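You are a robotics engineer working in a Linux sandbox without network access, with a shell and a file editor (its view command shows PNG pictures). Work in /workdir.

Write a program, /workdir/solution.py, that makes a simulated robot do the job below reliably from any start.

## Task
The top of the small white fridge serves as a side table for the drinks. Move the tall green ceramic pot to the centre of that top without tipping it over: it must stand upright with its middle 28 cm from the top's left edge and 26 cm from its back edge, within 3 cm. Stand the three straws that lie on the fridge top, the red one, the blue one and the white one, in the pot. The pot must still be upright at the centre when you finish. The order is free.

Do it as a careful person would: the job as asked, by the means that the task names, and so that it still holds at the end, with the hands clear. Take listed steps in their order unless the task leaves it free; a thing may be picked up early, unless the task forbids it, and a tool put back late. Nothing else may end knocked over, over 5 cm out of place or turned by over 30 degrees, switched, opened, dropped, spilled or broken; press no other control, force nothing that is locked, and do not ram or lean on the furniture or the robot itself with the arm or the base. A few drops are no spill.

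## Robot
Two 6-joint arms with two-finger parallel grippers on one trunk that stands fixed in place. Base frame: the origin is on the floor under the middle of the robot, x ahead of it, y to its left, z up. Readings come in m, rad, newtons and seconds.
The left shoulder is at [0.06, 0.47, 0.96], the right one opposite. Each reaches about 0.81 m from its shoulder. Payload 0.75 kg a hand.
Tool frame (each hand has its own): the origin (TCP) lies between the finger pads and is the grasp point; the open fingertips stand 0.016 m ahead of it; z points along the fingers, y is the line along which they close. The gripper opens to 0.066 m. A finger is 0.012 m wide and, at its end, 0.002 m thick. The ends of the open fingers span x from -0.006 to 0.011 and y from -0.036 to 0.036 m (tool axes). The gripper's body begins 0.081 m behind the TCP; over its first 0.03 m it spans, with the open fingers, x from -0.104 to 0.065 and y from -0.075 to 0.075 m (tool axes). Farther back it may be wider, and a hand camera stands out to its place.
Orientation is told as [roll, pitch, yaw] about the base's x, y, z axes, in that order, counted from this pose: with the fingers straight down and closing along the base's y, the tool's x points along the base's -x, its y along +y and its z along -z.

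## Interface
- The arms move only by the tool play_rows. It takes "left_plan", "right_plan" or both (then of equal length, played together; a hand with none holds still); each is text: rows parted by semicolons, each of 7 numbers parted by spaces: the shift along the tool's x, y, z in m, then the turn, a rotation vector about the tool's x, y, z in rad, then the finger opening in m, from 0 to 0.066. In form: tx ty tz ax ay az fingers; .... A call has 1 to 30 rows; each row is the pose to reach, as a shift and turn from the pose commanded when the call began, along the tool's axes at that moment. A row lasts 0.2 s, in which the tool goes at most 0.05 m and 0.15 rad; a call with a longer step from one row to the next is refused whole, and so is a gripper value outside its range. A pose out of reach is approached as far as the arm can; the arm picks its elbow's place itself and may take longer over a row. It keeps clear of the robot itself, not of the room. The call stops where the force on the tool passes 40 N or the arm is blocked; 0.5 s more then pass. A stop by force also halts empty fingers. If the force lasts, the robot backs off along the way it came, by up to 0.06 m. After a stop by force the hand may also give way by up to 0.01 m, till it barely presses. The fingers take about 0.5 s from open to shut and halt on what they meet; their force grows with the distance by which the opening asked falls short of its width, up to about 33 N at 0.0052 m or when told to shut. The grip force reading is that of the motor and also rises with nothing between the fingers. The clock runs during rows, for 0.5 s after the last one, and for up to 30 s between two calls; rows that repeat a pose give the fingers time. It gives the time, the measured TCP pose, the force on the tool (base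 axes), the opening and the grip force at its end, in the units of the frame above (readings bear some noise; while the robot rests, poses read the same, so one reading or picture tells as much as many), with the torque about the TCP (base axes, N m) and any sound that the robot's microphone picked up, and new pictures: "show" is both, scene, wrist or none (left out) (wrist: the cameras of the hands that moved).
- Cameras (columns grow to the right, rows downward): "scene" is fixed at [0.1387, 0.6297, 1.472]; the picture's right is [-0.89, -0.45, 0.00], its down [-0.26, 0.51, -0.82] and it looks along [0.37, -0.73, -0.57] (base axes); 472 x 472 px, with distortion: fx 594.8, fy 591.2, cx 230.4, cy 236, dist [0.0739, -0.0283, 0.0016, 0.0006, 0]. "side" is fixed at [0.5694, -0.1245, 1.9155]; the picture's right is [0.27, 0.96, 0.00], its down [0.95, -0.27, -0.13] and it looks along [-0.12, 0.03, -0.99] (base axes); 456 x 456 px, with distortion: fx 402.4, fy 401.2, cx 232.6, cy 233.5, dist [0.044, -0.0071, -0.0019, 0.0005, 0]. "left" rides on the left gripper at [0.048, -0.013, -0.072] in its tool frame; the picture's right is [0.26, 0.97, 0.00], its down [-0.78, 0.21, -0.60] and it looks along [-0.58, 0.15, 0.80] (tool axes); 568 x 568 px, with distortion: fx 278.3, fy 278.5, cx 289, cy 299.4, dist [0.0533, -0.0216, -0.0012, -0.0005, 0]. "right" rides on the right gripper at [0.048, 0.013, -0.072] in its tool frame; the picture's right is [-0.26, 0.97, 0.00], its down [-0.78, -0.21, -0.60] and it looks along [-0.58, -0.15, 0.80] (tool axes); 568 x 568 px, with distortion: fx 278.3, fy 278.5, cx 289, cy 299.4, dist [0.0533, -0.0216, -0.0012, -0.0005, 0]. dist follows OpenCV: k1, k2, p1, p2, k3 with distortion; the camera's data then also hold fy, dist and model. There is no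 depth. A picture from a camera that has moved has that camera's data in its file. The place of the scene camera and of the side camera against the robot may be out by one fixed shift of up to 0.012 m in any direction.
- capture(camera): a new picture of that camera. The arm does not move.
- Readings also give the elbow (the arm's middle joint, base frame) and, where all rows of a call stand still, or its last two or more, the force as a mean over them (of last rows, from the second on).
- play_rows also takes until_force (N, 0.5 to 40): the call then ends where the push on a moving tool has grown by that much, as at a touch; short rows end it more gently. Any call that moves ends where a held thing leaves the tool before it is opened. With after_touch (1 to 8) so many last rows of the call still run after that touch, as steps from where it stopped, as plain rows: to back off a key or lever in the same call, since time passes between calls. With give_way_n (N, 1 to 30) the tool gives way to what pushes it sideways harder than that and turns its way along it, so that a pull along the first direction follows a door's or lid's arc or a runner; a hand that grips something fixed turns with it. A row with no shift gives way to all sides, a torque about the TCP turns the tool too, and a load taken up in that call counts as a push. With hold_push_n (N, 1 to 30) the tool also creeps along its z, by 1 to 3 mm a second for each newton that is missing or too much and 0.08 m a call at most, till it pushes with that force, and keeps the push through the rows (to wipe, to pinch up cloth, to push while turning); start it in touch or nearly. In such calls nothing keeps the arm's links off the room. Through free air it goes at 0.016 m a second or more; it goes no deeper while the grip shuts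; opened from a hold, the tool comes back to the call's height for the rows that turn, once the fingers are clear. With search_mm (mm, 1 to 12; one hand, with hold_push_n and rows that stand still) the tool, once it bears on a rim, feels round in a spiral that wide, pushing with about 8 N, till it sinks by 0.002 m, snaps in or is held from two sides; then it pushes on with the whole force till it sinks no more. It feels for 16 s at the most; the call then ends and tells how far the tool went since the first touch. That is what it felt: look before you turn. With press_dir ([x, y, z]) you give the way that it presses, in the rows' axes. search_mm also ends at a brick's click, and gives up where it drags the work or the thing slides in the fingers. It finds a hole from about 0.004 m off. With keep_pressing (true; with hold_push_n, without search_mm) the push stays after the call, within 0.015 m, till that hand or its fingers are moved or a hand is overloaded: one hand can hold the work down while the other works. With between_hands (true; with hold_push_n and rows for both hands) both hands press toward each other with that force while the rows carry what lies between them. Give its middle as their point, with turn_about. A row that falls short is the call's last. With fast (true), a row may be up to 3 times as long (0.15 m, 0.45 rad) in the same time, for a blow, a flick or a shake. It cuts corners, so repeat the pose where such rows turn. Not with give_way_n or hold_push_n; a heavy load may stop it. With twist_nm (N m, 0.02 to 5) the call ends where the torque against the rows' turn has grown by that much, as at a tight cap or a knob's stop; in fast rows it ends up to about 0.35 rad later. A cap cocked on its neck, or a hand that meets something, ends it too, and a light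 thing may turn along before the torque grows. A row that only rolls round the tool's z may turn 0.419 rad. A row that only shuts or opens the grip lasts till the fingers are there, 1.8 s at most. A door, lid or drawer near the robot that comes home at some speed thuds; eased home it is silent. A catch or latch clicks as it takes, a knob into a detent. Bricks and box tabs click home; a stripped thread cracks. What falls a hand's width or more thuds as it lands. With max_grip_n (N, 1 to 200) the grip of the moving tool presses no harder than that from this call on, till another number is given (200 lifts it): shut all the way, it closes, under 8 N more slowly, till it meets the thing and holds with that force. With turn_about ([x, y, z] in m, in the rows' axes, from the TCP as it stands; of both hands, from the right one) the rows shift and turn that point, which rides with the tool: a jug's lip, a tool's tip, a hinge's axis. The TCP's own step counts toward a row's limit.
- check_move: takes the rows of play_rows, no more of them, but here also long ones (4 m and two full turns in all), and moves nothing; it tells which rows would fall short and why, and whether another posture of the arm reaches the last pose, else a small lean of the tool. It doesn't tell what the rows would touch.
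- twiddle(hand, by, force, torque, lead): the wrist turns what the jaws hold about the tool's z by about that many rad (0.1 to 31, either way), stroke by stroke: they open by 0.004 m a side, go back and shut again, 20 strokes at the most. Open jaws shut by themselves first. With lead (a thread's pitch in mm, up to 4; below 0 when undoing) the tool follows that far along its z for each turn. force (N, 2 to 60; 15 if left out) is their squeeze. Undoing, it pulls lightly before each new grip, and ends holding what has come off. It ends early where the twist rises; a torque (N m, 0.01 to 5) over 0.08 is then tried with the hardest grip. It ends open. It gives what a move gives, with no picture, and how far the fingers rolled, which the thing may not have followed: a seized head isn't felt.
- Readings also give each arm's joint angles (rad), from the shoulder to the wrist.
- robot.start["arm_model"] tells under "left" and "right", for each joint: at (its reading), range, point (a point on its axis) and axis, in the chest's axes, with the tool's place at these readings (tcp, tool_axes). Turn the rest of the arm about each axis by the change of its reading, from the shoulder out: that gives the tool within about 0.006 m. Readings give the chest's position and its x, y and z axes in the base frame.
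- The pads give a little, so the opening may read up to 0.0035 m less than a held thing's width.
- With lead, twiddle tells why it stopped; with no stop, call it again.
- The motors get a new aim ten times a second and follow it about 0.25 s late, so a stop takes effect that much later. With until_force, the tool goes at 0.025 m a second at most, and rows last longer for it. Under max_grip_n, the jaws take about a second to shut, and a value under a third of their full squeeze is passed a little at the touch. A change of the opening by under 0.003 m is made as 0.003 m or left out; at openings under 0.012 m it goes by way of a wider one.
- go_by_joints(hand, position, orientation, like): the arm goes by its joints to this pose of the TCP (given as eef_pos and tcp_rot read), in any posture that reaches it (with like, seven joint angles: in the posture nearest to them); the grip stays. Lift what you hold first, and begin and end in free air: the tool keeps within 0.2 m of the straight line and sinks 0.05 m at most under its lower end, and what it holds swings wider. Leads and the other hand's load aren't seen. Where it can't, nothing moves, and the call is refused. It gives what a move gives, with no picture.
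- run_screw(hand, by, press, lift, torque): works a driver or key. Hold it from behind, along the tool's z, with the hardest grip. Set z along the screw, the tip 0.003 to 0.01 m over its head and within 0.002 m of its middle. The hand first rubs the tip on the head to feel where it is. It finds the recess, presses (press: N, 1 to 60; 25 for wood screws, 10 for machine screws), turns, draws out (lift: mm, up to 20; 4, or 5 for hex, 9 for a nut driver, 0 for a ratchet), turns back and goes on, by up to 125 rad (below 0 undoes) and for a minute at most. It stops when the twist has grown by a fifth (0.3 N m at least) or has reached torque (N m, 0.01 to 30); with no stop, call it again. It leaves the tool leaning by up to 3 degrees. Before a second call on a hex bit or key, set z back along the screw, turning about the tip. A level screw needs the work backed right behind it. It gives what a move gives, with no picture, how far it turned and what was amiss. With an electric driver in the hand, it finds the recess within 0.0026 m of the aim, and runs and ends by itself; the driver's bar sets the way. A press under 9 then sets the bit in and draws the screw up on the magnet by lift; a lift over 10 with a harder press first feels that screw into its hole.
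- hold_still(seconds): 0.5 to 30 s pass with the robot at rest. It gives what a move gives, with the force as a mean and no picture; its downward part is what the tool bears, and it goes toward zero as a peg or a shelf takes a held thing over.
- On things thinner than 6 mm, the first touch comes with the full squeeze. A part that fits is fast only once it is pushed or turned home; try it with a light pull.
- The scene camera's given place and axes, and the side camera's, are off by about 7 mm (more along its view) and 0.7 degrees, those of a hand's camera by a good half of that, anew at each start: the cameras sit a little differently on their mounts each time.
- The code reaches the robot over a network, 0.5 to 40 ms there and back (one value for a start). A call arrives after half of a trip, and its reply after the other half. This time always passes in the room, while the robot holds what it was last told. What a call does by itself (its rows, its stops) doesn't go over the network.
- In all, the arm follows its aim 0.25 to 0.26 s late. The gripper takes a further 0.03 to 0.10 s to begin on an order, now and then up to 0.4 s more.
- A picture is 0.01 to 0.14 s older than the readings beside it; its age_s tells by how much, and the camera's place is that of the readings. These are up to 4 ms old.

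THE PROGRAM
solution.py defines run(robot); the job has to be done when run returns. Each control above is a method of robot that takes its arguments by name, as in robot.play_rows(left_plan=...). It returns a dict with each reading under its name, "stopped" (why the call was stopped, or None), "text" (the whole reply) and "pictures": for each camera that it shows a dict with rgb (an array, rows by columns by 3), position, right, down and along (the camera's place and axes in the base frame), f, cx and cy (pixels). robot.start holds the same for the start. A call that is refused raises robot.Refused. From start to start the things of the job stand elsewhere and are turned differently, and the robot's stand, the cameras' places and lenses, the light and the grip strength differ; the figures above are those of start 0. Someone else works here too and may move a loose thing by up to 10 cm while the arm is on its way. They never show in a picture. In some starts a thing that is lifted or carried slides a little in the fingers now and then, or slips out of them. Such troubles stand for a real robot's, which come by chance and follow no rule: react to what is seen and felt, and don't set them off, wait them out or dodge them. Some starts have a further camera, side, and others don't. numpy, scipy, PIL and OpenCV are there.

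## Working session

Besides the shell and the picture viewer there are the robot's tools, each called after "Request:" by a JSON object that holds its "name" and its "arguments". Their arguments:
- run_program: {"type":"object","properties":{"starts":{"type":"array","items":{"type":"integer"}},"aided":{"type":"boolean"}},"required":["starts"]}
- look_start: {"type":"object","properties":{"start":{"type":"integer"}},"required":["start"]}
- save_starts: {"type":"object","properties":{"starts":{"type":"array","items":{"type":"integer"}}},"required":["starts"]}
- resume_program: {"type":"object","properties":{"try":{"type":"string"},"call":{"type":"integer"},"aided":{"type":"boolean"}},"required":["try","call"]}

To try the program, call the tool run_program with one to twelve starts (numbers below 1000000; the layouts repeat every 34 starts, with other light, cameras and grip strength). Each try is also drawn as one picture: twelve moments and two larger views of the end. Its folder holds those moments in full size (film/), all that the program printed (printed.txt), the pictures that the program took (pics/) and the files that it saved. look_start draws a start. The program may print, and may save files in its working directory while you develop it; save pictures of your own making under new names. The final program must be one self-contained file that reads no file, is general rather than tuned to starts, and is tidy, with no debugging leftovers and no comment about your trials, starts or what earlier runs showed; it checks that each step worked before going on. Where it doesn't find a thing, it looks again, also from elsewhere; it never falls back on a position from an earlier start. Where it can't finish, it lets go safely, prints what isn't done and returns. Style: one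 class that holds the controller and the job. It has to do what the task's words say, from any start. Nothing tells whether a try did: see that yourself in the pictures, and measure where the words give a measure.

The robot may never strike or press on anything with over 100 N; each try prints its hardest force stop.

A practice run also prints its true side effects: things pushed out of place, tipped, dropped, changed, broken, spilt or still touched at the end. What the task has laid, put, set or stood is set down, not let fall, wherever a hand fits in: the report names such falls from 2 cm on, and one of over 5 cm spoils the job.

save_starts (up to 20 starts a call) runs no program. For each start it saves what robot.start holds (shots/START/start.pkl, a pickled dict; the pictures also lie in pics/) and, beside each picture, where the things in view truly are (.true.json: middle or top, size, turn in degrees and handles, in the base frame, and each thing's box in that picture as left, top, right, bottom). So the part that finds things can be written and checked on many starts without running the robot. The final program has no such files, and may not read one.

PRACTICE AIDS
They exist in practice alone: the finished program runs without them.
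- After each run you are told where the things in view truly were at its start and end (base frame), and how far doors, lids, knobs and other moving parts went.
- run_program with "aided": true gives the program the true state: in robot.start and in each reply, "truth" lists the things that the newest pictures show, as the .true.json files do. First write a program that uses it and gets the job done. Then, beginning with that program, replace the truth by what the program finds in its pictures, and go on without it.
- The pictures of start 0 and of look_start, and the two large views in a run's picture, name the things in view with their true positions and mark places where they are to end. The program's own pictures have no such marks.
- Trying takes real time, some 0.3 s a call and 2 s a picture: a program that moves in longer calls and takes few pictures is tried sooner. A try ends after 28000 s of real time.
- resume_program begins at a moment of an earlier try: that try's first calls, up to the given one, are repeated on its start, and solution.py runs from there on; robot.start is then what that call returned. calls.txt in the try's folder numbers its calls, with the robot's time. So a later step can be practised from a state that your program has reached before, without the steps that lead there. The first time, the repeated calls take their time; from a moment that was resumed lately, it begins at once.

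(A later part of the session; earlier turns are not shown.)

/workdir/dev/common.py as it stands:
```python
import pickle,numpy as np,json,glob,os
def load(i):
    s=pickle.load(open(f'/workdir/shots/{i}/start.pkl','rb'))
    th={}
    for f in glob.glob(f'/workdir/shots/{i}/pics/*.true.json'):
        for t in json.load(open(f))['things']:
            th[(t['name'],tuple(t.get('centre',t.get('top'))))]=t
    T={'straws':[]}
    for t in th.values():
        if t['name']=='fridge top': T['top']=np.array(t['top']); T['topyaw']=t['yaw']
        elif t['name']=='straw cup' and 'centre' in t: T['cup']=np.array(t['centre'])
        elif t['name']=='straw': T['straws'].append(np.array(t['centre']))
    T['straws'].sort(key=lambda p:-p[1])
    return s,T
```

View /workdir/dev/sheet_scene.png

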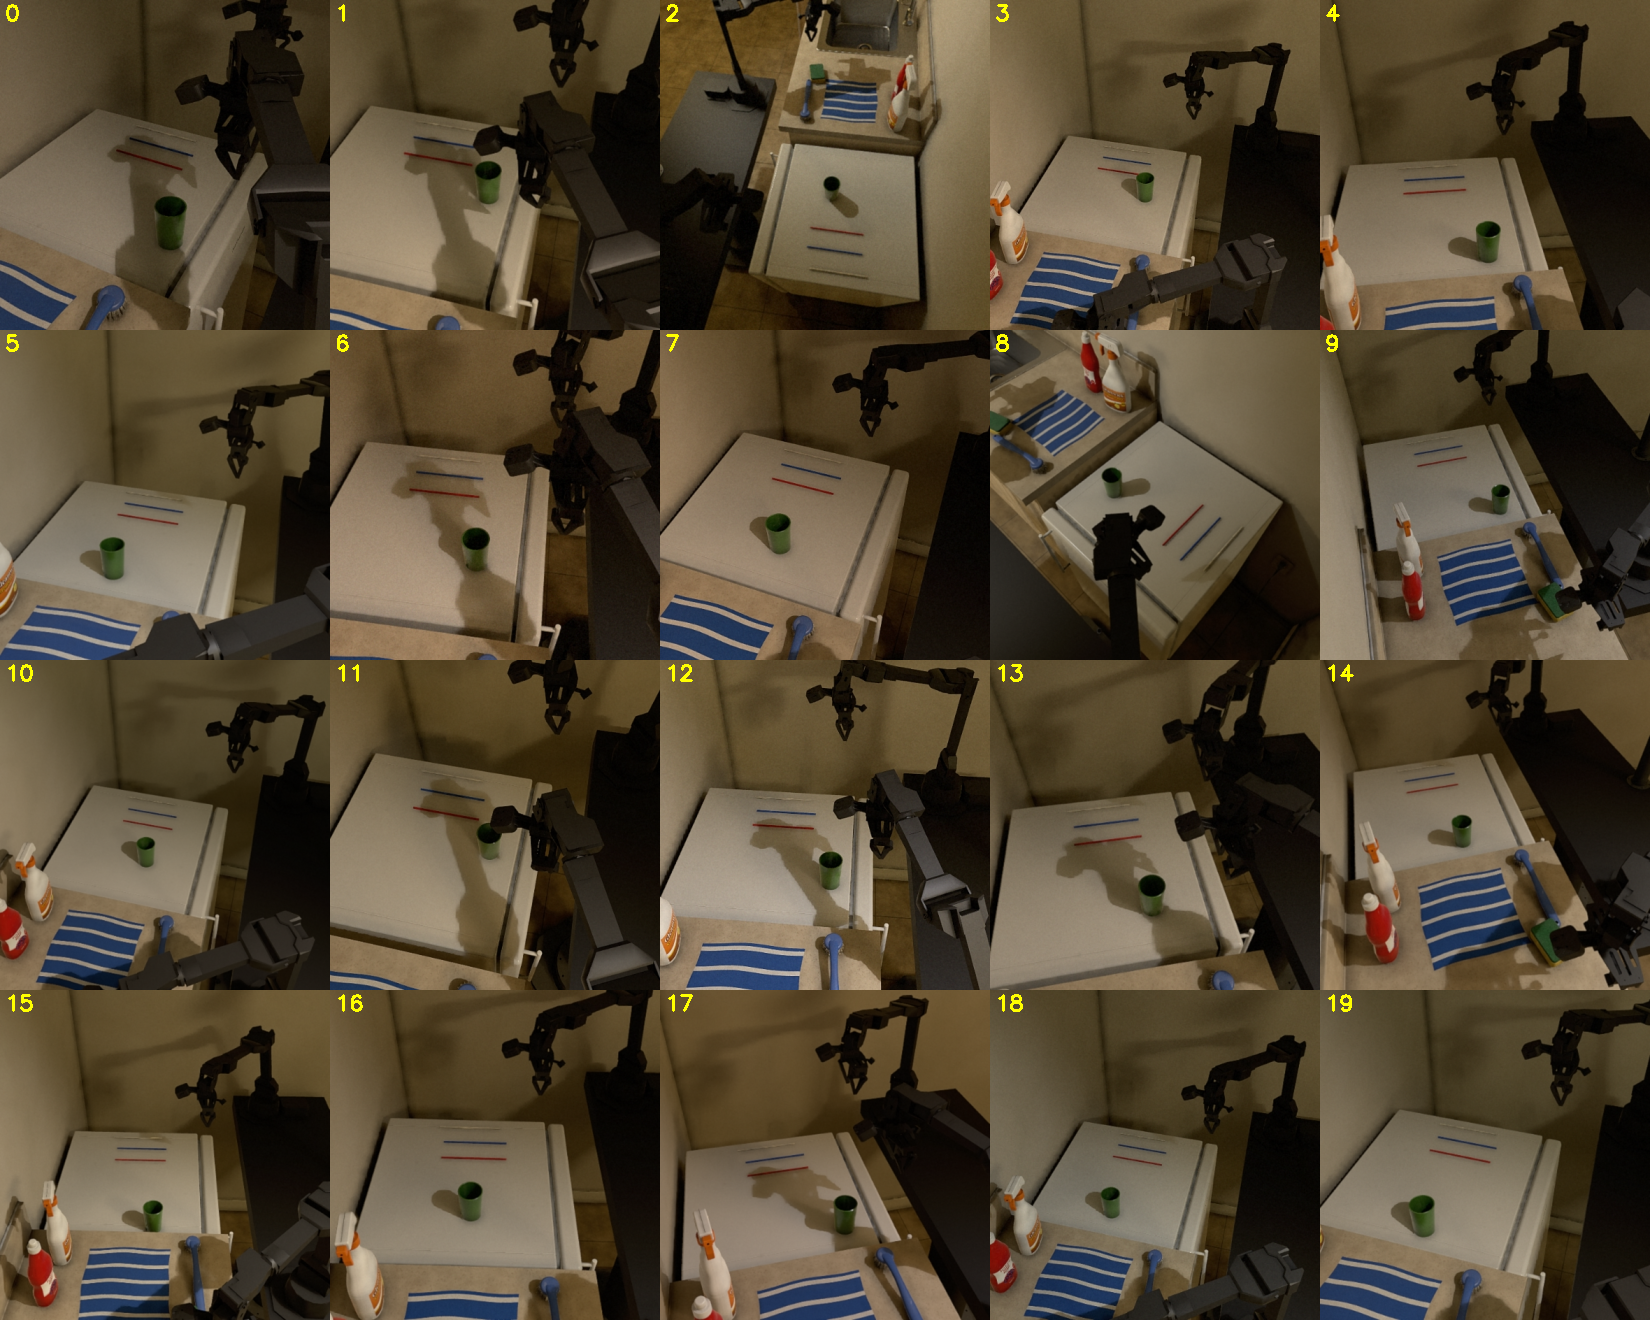

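View /workdir/dev/sheet_right.png

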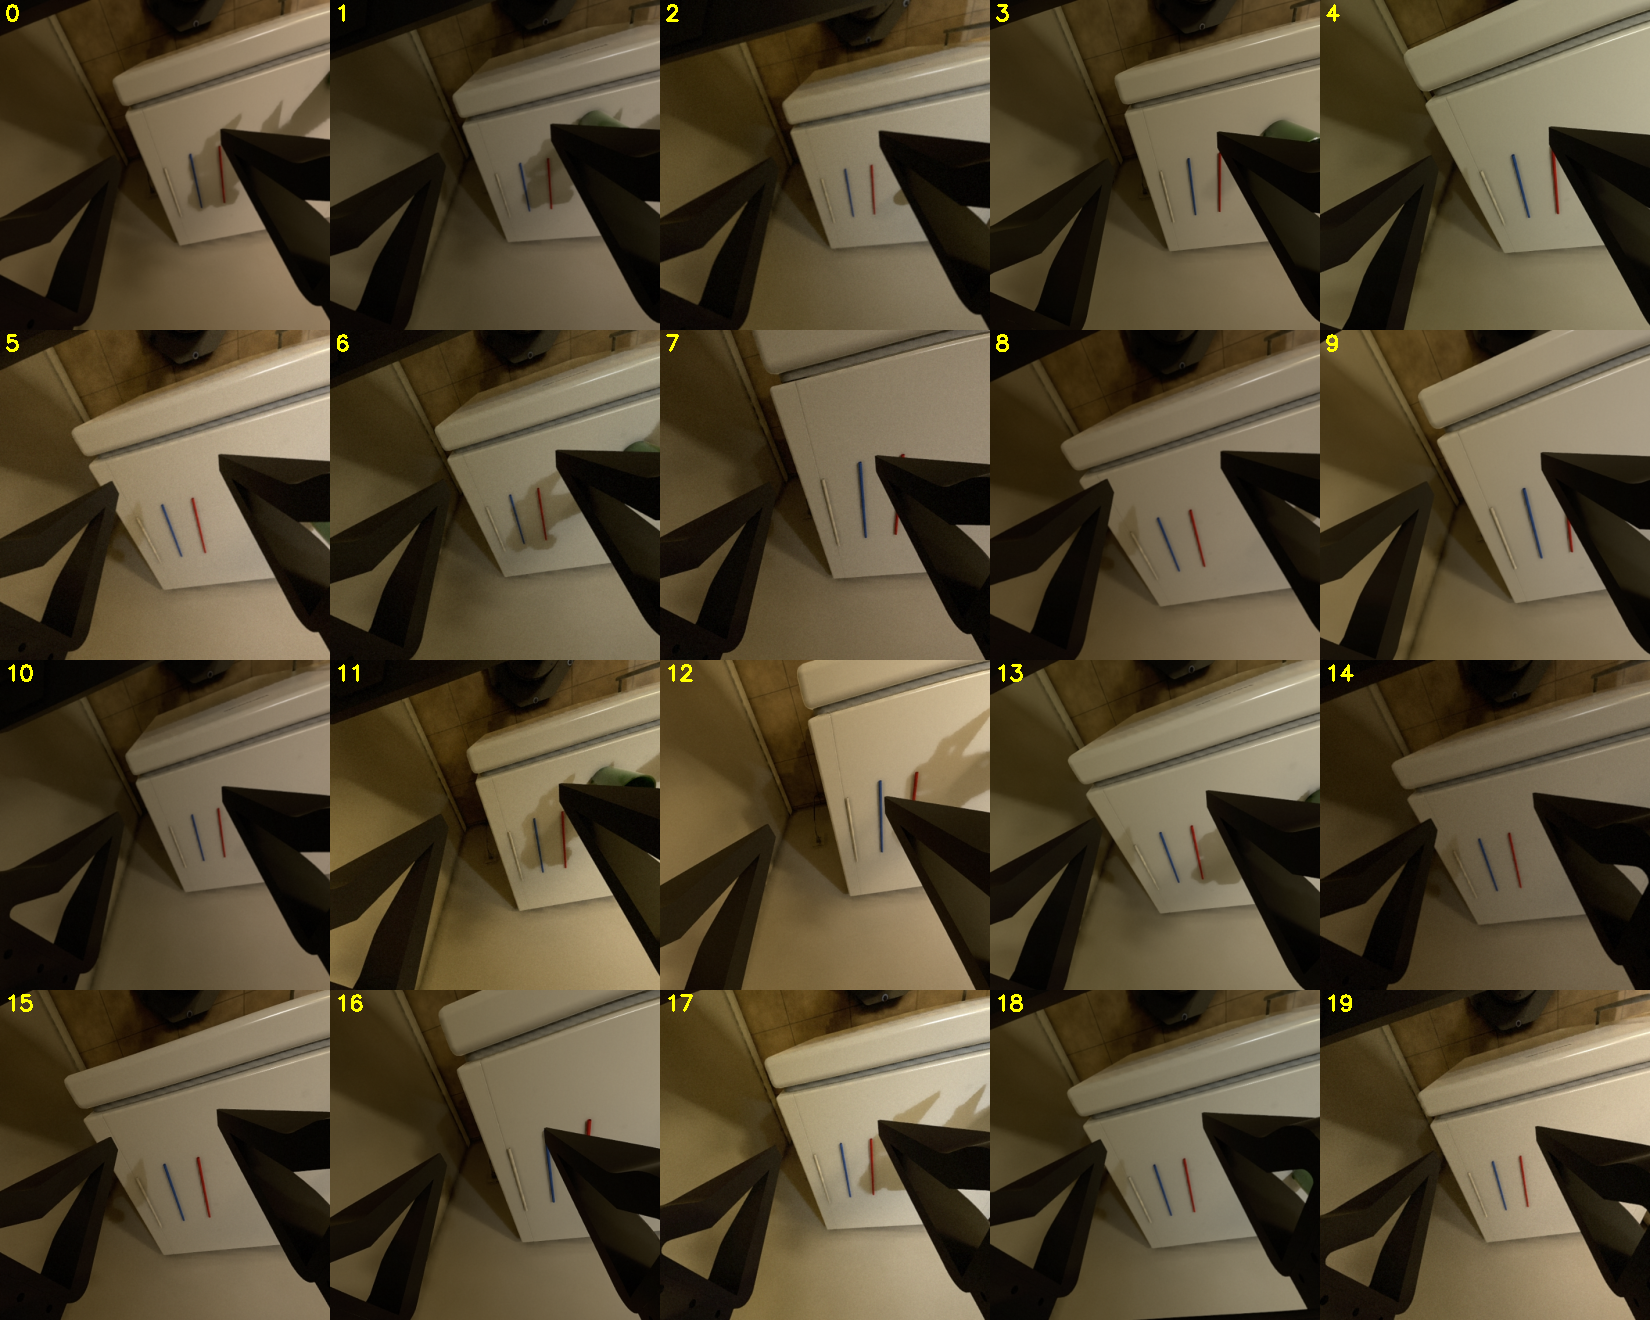

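```bash
cd /workdir/dev; cat > crop.py <<'E'
from common import *
import cv2
ims=[]
for i in [0,1,6,11,13,26,29,37]:
  for cam in ['scene','left']:
    s,T=load(i); 
    tj=json.load(open(f'/workdir/shots/{i}/pics/000_{cam}.true.json'))['things']
    b=[t['box'] for t in tj if t['name']=='straw cup' and 'box' in t]
    if not b: ims.append(np.zeros((300,300,3),np.uint8)); continue
    b=b[0]; c=((b[0]+b[2])/2,(b[1]+b[3])/2); r=max(b[2]-b[0],b[3]-b[1])*0.7
    M=np.array([[150/r,0,150-c[0]*150/r],[0,150/r,150-c[1]*150/r]])
    im=cv2.warpAffine(s['pictures'][cam]['rgb'][:,:,::-1].copy(),M,(300,300),flags=cv2.INTER_CUBIC)
    im=np.clip((im/255.)**0.6*290,0,255).astype(np.uint8)
    ims.append(im)
cv2.imwrite('crop.png',np.vstack([np.hstack(ims[k:k+4]) for k in range(0,16,4)]))
E
python3 crop.py
```

```text
(no output)
```

View /workdir/dev/crop.png

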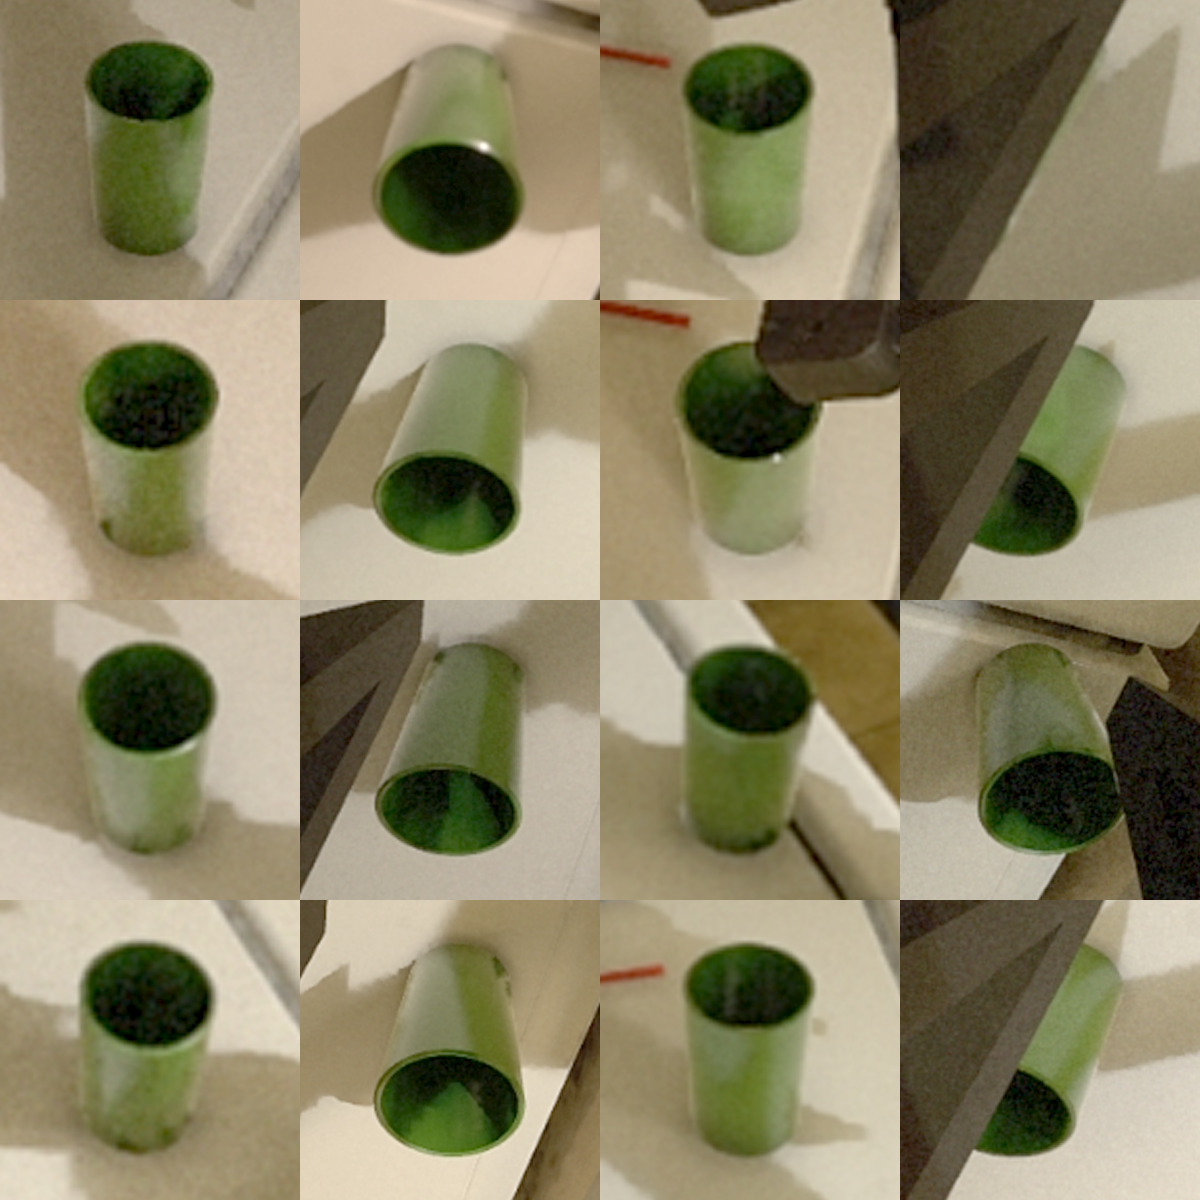

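View /workdir/dev/sheet_side.png

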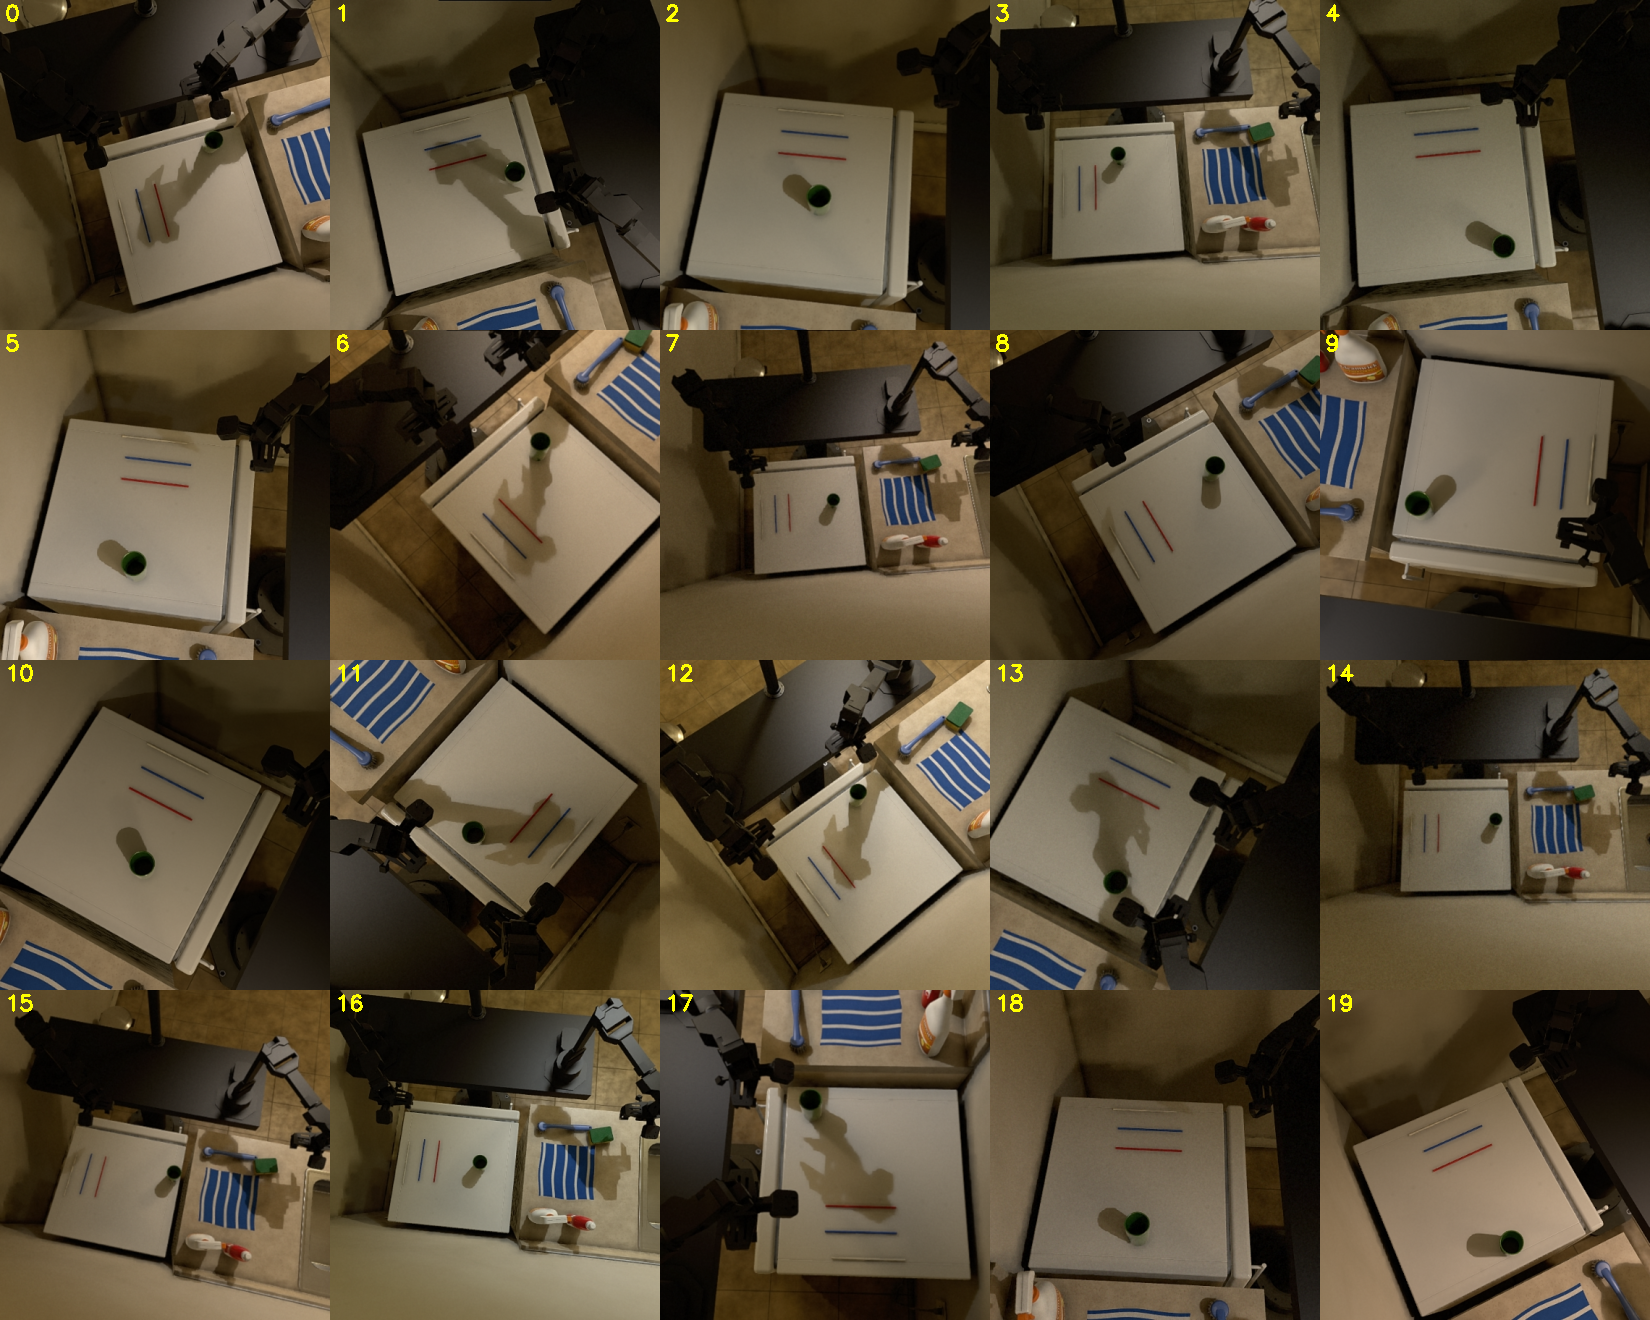

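```bash
cd /workdir/dev; cat >> common.py <<'E'
import cv2
def project(p,P):
    P=np.asarray(P,float); d=P-p['position']
    x=d@p['right']; y=d@p['down']; z=d@p['along']; z=np.where(z>1e-4,z,1e-4); x=x/z; y=y/z
    k1,k2,p1,p2,k3=p.get('dist',np.zeros(5)); r2=np.minimum(x*x+y*y,3); g=1+k1*r2+k2*r2*r2+k3*r2**3
    xd=x*g+2*p1*x*y+p2*(r2+2*x*x); yd=y*g+p1*(r2+2*y*y)+2*p2*x*y
    return np.stack([p['f']*xd+p['cx'],p.get('fy',p['f'])*yd+p['cy']],-1)
def rect(p,z,x0,x1,y0,y1,res):
    xs=np.arange(x1,x0,-res); ys=np.arange(y1,y0,-res)
    X,Y=np.meshgrid(xs,ys,indexing='ij'); uv=project(p,np.stack([X,Y,np.full_like(X,z)],-1)).astype(np.float32)
    return cv2.remap(p['rgb'],uv[...,0],uv[...,1],cv2.INTER_LINEAR)
E
cat > r1.py <<'E'
from common import *
ims=[]
for i,cam in [(2,'side'),(5,'side'),(10,'side'),(2,'scene'),(5,'scene'),(4,'scene'),(5,'right'),(4,'right'),(0,'left')]:
    s,T=load(i); res=0.0016
    im=rect(s['pictures'][cam],0.85,0.2,1.0,-0.46,0.34,res)[:,:,::-1].copy()
    im=np.clip(im*1.4,0,255).astype(np.uint8)
    f=lambda x,y:(int(round((0.34-y)/res)),int(round((1.0-x)/res)))
    for x,y in [(0.86,0.22),(0.86,-0.34),(0.34,0.22),(0.34,-0.34),(0.6,-0.06)]: cv2.drawMarker(im,f(x,y),(0,255,0),0,12,1)
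    for c in T['straws']:
        for d in(-.0985,.0985): cv2.drawMarker(im,f(c[0]+d,c[1]),(255,0,255),0,8,1)
    ims.append(im)
cv2.imwrite('o.png',np.vstack([np.hstack(ims[k:k+3]) for k in range(0,9,3)]))
E
python3 r1.py
```

```text
(no output)
```

View /workdir/dev/o.png

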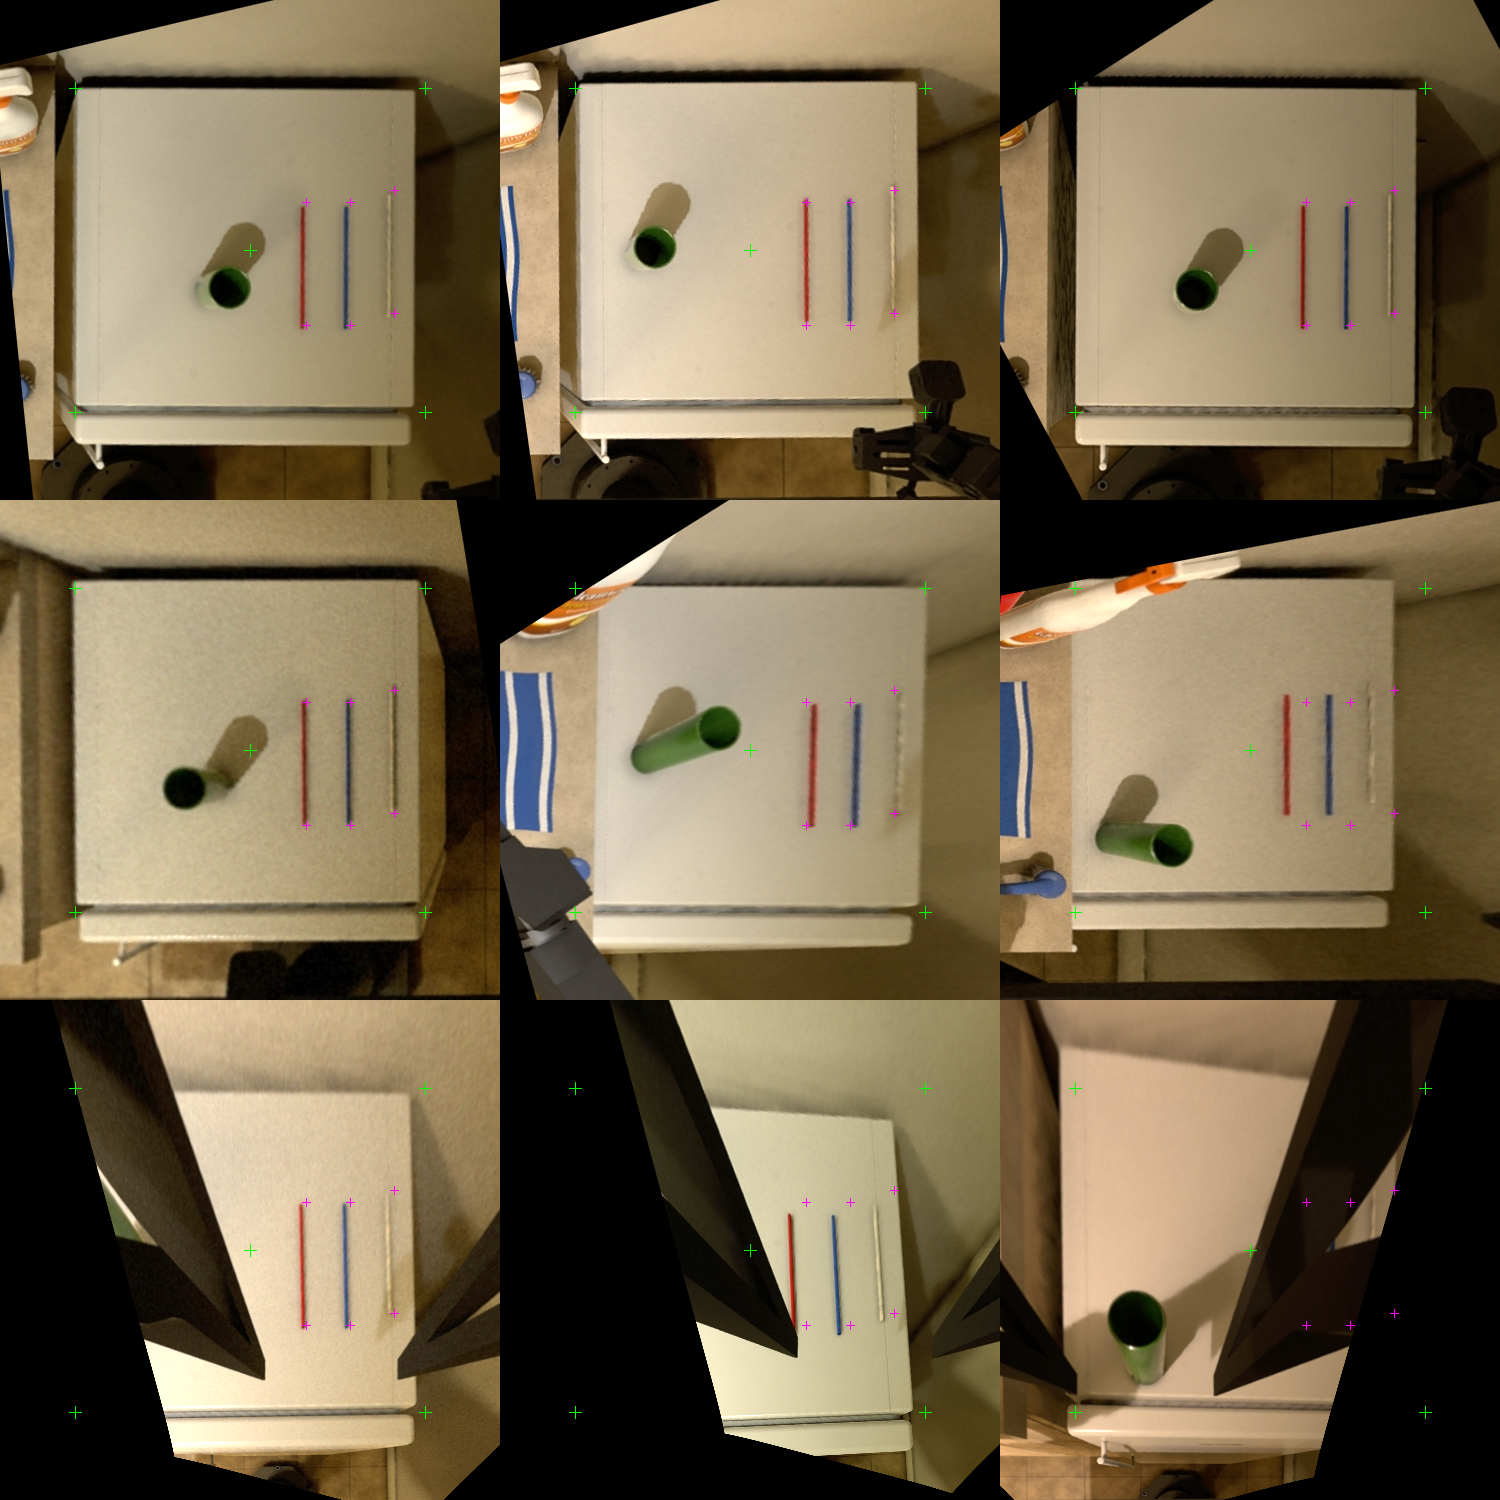

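```bash
cd /workdir; cat > dev/lib0.py <<'E'
import numpy as np, pickle, os, time
from scipy.spatial.transform import Rotation as Rot
DOWN=np.diag([-1.,1.,-1.])
def Rz(a): return Rot.from_rotvec([0,0,a]).as_matrix()
def Ry(a): return Rot.from_rotvec([0,a,0]).as_matrix()
def rpy2R(r): return Rot.from_euler('xyz',r).as_matrix()@DOWN
def R2rpy(R): return Rot.from_matrix(R@DOWN).as_euler('xyz')
def tool(az,tilt,roll=0.): return Rz(az)@Ry(-tilt)@DOWN@Rz(roll)
class B:
    def __init__(s,robot):
        s.r=robot; s.last=robot.start; s.log=[]
        s.cmd={h:s.meas(h) for h in('left','right')}; s.g={'left':.066,'right':.066}
    def meas(s,h): return np.array(s.last[h+'_eef_pos']),rpy2R(s.last[h+'_tcp_rot'])
    def radial(s,h,p): return np.arctan2(p[1]-(.47 if h=='left' else -.47),p[0]-.06)
    def rep(s,h,tag):
        p,R=s.meas(h); c,C=s.cmd[h]; L=s.last
        print(f"{tag:10s} t={L['t']:.1f} {h[0]} p={p} dp={np.round((p-c)*1e3,1)} dr={np.round(np.degrees(Rot.from_matrix(R@C.T).as_rotvec()),1)} F={L[h+'_force']} g={L[h+'_grip_width']},{L[h+'_grasp_force']} q={L[h+'_joint angles']} {L['stopped'] or ''}")
    def move(s,h,p=None,R=None,g=None,step=.03,tag='move',hold=0,**kw):
        c,C=s.cmd[h]; p=c if p is None else np.array(p,float); R=C if R is None else R
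        if g is not None: s.g[h]=g
        d=C.T@(p-c); w=Rot.from_matrix(C.T@R).as_rotvec()
        n=int(max(1,np.ceil(np.linalg.norm(d)/step),np.ceil(np.linalg.norm(w)/.13)))
        rows=[np.r_[d*k/n,w*k/n,s.g[h]] for k in list(range(1,n+1))+[n]*hold]
        s.last=s.r.play_rows(**{h+'_plan':';'.join(' '.join('%.5f'%v for v in r) for r in rows)},**kw)
        s.cmd[h]=(p,R); s.rep(h,tag); return s.last
    def jump(s,h,p,R,like=None,tag='jump'):
        kw={} if like is None else {'like':list(like)}
        s.last=s.r.go_by_joints(hand=h,position=[float(v) for v in p],orientation=[float(v) for v in R2rpy(R)],**kw); s.cmd[h]=(np.array(p,float),R); s.rep(h,tag)
    def snap(s,cam,tag):
        r=s.r.capture(camera=cam); p=r['pictures'][cam]
        s.log.append(dict(tag=tag,cam=cam,pic=p,read={k:v for k,v in s.last.items() if k not in('pictures',)},truth=r.get('truth'),cmd=dict(s.cmd)))
        return p
    def save(s): pickle.dump(dict(start=s.r.start,log=s.log),open('log.pkl','wb'))
E
cat > dev/e1.py <<'E'
def run(robot):
    print(os.getcwd(), os.listdir('.'), os.path.exists('/workdir/dev/lib0.py'))
    b=B(robot); D=np.radians
    r=robot.capture(camera='scene'); print({k:v for k,v in r.items() if k!='pictures'})
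    b.move('left',[.30,.35,1.12],tool(0,0))
    b.snap('scene','clear'); b.snap('side','clear')
    b.move('right',[.45,-.22,1.10],tool(0,0)); b.snap('right','high')
    b.move('right',[.52,-.22,.98],tool(0,0)); b.snap('right','mid')
    b.move('right',[.52,-.22,.92],tool(0,0),g=.03,hold=2); b.snap('right','low')
    b.move('right',hold=4,tag='wait'); print(b.last['text'])
    b.move('right',[.52,-.22,.89],tool(0,0),g=.03); b.snap('right','lower')
    b.move('right',[.52,-.22,.98],tool(0,0),g=0,hold=2); b.snap('right','shut')
    p=np.array([.6,-.06,1.12]); az=b.radial('right',p)
    b.move('right',[.5,-.15,1.1],tool(az,D(35)),g=.066); b.snap('right','t35')
    b.move('right',p,tool(az,D(70))); b.snap('right','t70')
    q=list(b.last['right_joint angles']); q[6]+=3.0
    b.move('right',p,tool(az,D(70),D(170)),g=0.006); b.snap('right','flip'); b.snap('scene','flip')
    b.move('right',[.6,-.06,1.02]); b.snap('right','fliplow'); b.snap('scene','fliplow');b.snap('side','fliplow')
    p=np.array([.45,.12,1.08]); az=b.radial('left',p)
    b.move('left',p,tool(az,D(10))); b.snap('left','obs')
    b.save()
E
cat dev/lib0.py dev/e1.py > solution.py
```

```text
(no output)
```

Request:
{"name": "run_program", "arguments": {"starts": [4], "aided": true}}

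```text
start 4: the program ran to its end; ended at 25 s after 28 calls; force stops 0; side effects: none; picture: runs/003_start4/film.png
truly, at the start (base frame, m): straw cup middle [0.444, 0.138, 0.898], turned 138.0 degrees; fridge top top [0.6, -0.06, 0.85], turned -90.0 degrees; straw middle [0.578, -0.15, 0.853], turned -90.0 degrees; straw cup top [0.444, 0.138, 0.859], turned 138.0 degrees; straw middle [0.578, -0.22, 0.853], turned -90.0 degrees; straw middle [0.598, -0.29, 0.853], turned -90.0 degrees; sponge middle [0.402, 0.571, 0.926]; dish brush middle [0.38, 0.41, 0.93], turned -85.0 degrees; dish cloth middle [0.572, 0.438, 0.911], its own corners [[0.445, 0.556, 0.913], [0.452, 0.319, 0.911], [0.692, 0.325, 0.911], [0.684, 0.562, 0.911]], 100% lying open
truly, at the end (base frame, m): straw cup middle [0.444, 0.138, 0.898], turned 138.0 degrees; fridge top top [0.6, -0.06, 0.85], turned -90.0 degrees; straw middle [0.578, -0.15, 0.853], turned -90.0 degrees; straw cup top [0.444, 0.138, 0.859], turned 138.0 degrees; straw middle [0.578, -0.22, 0.853], turned -90.0 degrees; straw middle [0.598, -0.29, 0.853], turned -90.0 degrees; dish brush middle [0.38, 0.41, 0.93], turned -85.0 degrees; dish cloth middle [0.572, 0.438, 0.911], its own corners [[0.445, 0.556, 0.913], [0.452, 0.319, 0.911], [0.692, 0.325, 0.911], [0.684, 0.562, 0.911]], 100% lying open; spray bottle middle [0.77, 0.34, 1.045], turned -80.0 degrees; spray bottle trigger middle [0.764, 0.376, 1.135], turned to -0.0 degrees (shut 0.0, open 20.0)
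truly, parts that move: spray bottle trigger turns from 0 (shut) to 20 (open) degrees: -0 at the start, -0 to -0 on the way, -0 at the end
8  0.9862] dp=[-1.   0.2  6.2] dr=[ 0.4 -0.2  0.1] F=[-1.4, -0.7, 4.2] g=0.066,0.3 q=[0.497, 0.616, 0.0, 0.904, 0.003, 1.616, 0.496] 
move       t=7.4 r p=[ 0.5206 -0.2194  0.926 ] dp=[0.6 0.6 6. ] dr=[ 0.5 -0.5  0. ] F=[3.5, 2.9, 6.3] g=0.0299,0.0 q=[0.497, 0.632, 0.0, 1.079, 0.005, 1.422, 0.496] 
wait       t=9.0 r p=[ 0.5203 -0.2197  0.9254] dp=[0.3 0.3 5.4] dr=[ 0.5 -0.4  0. ] F=[1.7, 1.7, 5.1] g=0.0299,0.0 q=[0.496, 0.632, 0.0, 1.079, 0.005, 1.422, 0.496] 
t: 9.0
left_eef_pos: [0.2953, 0.3514, 1.1201]
left_tcp_rot: [0.011, -0.005, -0.007]
left_force: [-6.3, 5.0, -5.5]
left_mean force: [-6.21, 4.21, -6.34]
left_moment: [-0.16, -0.17, -0.04]
left_grip_width: 0.066
left_grasp_force: 0.1
left_joint angles: [0.476, -0.298, 0.0, 1.682, -0.012, 1.758, 0.466]
left_elbow: [0.0321, 0.4839, 1.264]
right_eef_pos: [0.5203, -0.2197, 0.9254]
right_tcp_rot: [0.009, -0.007, 0.0]
right_force: [1.7, 1.7, 5.1]
right_mean force: [2.25, 1.87, 5.62]
right_moment: [-0.21, 0.23, -0.02]
right_grip_width: 0.0299
right_grasp_force: 0.0
right_joint angles: [0.496, 0.632, 0.0, 1.079, 0.005, 1.422, 0.496]
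right_elbow: [0.2581, -0.363, 1.1669]
right joints allow a turn about the tool's z of: [2.443, -3.491]
chest position: [0.0, 0.0001, 0.96]
chest axes: [[1.0, 0.0, 0.0], [0.0, 1.0, 0.0], [0.0, 0.0, 1.0]]
move       t=9.9 r p=[ 0.5213 -0.2188  0.8973] dp=[1.3 1.2 7.3] dr=[ 0.5 -0.5  0. ] F=[2.4, 2.4, 6.1] g=0.0299,0.1 q=[0.497, 0.656, 0.0, 1.131, 0.005, 1.344, 0.496] 
move       t=11.5 r p=[ 0.5196 -0.2216  0.963 ] dp=[ -0.4  -1.6 -17. ] dr=[-0.8  1.9 -0.1] F=[-2.6, -1.4, -8.3] g=0.0,26.2 q=[0.494, 0.653, 0.0, 0.916, 0.003, 1.609, 0.496] 
move       t=13.5 r p=[ 0.5042 -0.15    1.0849] dp=[  4.2   0.  -15.1] dr=[-1.   1.4 -0.6] F=[18.4, 11.6, 6.9] g=0.066,0.1 q=[0.62, 0.274, 0.0, 1.234, 0.014, 1.054, -0.023] 
move       t=15.1 r p=[ 0.5989 -0.063   1.1183] dp=[-1.1 -3.  -1.7] dr=[-0.6  0.8 -0.2] F=[-16.4, -13.2, -4.2] g=0.066,0.0 q=[0.648, 0.471, 0.0, 1.134, -0.003, 0.333, 0.003] 
move       t=20.2 r p=[ 0.5996 -0.0612  1.1201] dp=[-0.4 -1.2  0.1] dr=[-0.2  0.4 -0.1] F=[-3.8, -3.9, 1.6] g=0.0054,0.1 q=[0.649, 0.475, 0.0, 1.131, -0.003, 0.321, 2.972] 
move       t=21.7 r p=[ 0.5988 -0.0574  1.0285] dp=[-1.2  2.6  8.5] dr=[ 0.2 -0.3  0.3] F=[2.8, 1.1, 7.1] g=0.0054,0.1 q=[0.653, 0.538, 0.0, 1.344, 0.033, 0.031, 2.932] 
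move       t=24.5 l p=[0.4488 0.1221 1.0754] dp=[-1.2  2.1 -4.6] dr=[1.2 0.  0.5] F=[-18.1, 17.2, -11.7] g=0.066,0.1 q=[0.737, 0.524, 0.0, 0.77, -0.017, 1.689, 0.007]
```

```bash
cd /workdir; ls runs/003_start4 runs/003_start4/pics; head -c 2500 runs/003_start4/printed.txt; cat runs/003_start4/calls.txt | head -8 | cut -c1-200; cat >> dev/common.py <<'E'
def montage(ims,out,cols,sz=None,gain=1.0,labels=None):
    o=[]
    for k,im in enumerate(ims):
        im=im[:,:,::-1].copy()
        if sz: im=cv2.resize(im,(sz,sz),interpolation=cv2.INTER_AREA)
        im=np.clip(im*gain,0,255).astype(np.uint8)
        if labels: cv2.putText(im,str(labels[k]),(5,18),0,0.55,(0,255,255),1)
        o.append(im)
    while len(o)%cols: o.append(np.zeros_like(o[0]))
    cv2.imwrite(out,np.vstack([np.hstack(o[k:k+cols]) for k in range(0,len(o),cols)]))
E
cd dev; python3 -c "
from common import *
L=pickle.load(open('../runs/003_start4/log.pkl','rb'))['log']
L=L[2:]
montage([e['pic']['rgb'] for e in L if e['tag']!='t35'],'o.png',4,400,1.3,[e['tag']+' '+e['cam'] for e in L if e['tag']!='t35'])
"
```

```text
runs/003_start4:
calls.txt
film
film.png
log.pkl
pics
printed.txt
solution.py

runs/003_start4/pics:
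000_left.json
000_left.png
000_right.json
000_right.png
000_scene.json
000_scene.png
000_side.json
000_side.png
001_scene.json
001_scene.png
003_scene.json
003_scene.png
004_side.json
004_side.png
006_right.json
006_right.png
008_right.json
008_right.png
010_right.json
010_right.png
014_right.json
014_right.png
016_right.json
016_right.png
018_right.json
018_right.png
021_right.json
021_right.png
024_right.json
024_right.png
025_scene.json
025_scene.png
027_right.json
027_right.png
028_scene.json
028_scene.png
029_side.json
029_side.png
031_left.json
031_left.png
/workdir/runs/003_start4 ['.link', 'solution.py', 'printed.txt', 'pics'] True
{'stopped': None, 'text': 'taken', 'taken': '', 'truth': [{'name': 'straw cup', 'centre': [0.444, 0.138, 0.898], 'size': [0.064, 0.062, 0.095], 'yaw': 138.0, 'tilt': 0, 'foot_top_z': [0.85, 0.945]}, {'name': 'fridge top', 'top': [0.6, -0.06, 0.85], 'size': [0.53, 0.5], 'yaw': -90.0}, {'name': 'straw', 'centre': [0.578, -0.15, 0.853], 'size': [0.006, 0.006, 0.197], 'yaw': -90.0, 'tilt': 90, 'foot_top_z': [0.85, 0.856]}, {'name': 'straw cup', 'top': [0.444, 0.138, 0.859], 'size': [0.038, 0.038], 'yaw': 138.0}, {'name': 'straw', 'centre': [0.578, -0.22, 0.853], 'size': [0.006, 0.006, 0.197], 'yaw': -90.0, 'tilt': 90, 'foot_top_z': [0.85, 0.856]}, {'name': 'straw', 'centre': [0.598, -0.29, 0.853], 'size': [0.006, 0.006, 0.197], 'yaw': -90.0, 'tilt': 90, 'foot_top_z': [0.85, 0.856]}, {'name': 'sponge', 'centre': [0.402, 0.571, 0.926], 'corners': [[0.441, 0.535, 0.927], [0.42, 0.622, 0.913], [0.362, 0.607, 0.927], [0.383, 0.52, 0.939]], 'top_z': 0.942}, {'name': 'dish brush', 'centre': [0.38, 0.41, 0.93], 'size': [0.25, 0.05, 0.039], 'yaw': -85.0, 'tilt': 0, 'foot_top_z': [0.91, 0.949], 'handles': [[0.374, 0.475, 0.923]]}, {'name': 'dish cloth',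 'centre': [0.572, 0.438, 0.911], 'corners': [[0.692, 0.325, 0.911], [0.684, 0.562, 0.911], [0.445, 0.556, 0.913], [0.452, 0.319, 0.911]], 'top_z': 0.913, 'own_corners': [[0.445, 0.556, 0.913], [0.452, 0.319, 0.911], [0.692, 0.325, 0.911], [0.684, 0.562, 0.911]], 'lies_open': 1.0}]}
move       t=3.0 l p=[0.2949 0.3528 1.1189] dp=[-5.1  2.8 -1.1] dr=[ 0.6 -0.2 -0.2] F=[-9.1, 5.3, -10.6] g=0.066,0.1 q=[0.471, -0.3, 0.0, 1.688, -0.01, 1.756, 0.464] 
move       t=4.4 r p=[ 0.4468 -0.2218  1.1025] dp=[-3.2 -1.8  2.5] dr=[0.1 0.1 0.1] F=[-18.3, -11.6, -12.3] g=0.066,0.0 q=[0.569, 0.408, 0.0, 0.857, 0.003, 1.878, 0.569] 
move       t=6.0 r p=[ 0.519  -0.2198  0.9862] dp=[-1.   0.2  6.2] dr=[ 0.4 -0.2  0.1] F=[-1.4, -0.7, 4.2] g=0.066,0.3 q=[0.497, 0.616, 0.0, 0.904, 0.003, 1.616, 0.496] 
move       t=7.4 r p=[ 0.5206 -0.2194  0.926 ] dp=[0.6 0.6 6. ] dr=[ 0.5 -0.5  0. ] F=[3.5, 2.9, 6.3] g=0.0299,0.0 q=[0.497, 0.632, 0.0, 1.079, 0.005, 1.422, 0.496] 
wait       t=9.0 r p=[ 0.5203 -0.2197  0.9254] dp=[0.3 0.3 5.4] dr=[ 0.5 -0.4  0. ] F=[1.7, 1.7, 5.1] g=0.0299,0.0 q=[0.496, 0.632, 0.0, 1.079, 0.005, 1.422, 0.496] 
t: 9.0
left_eef_pos: [0.2953, 0.3514, 1.1201]
left_tcp_rot: [0.011, -0.005, -0.007]
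left_force: [-6.3, 5.0, -5.5]
left_mean force: [-6.21, 4.1 0.1 s capture
2 3.0 s play_rows
3 3.1 s capture
4 3.1 s capture
5 4.4 s play_rows
6 4.5 s capture
7 6.0 s play_rows
8 6.1 s capture
```

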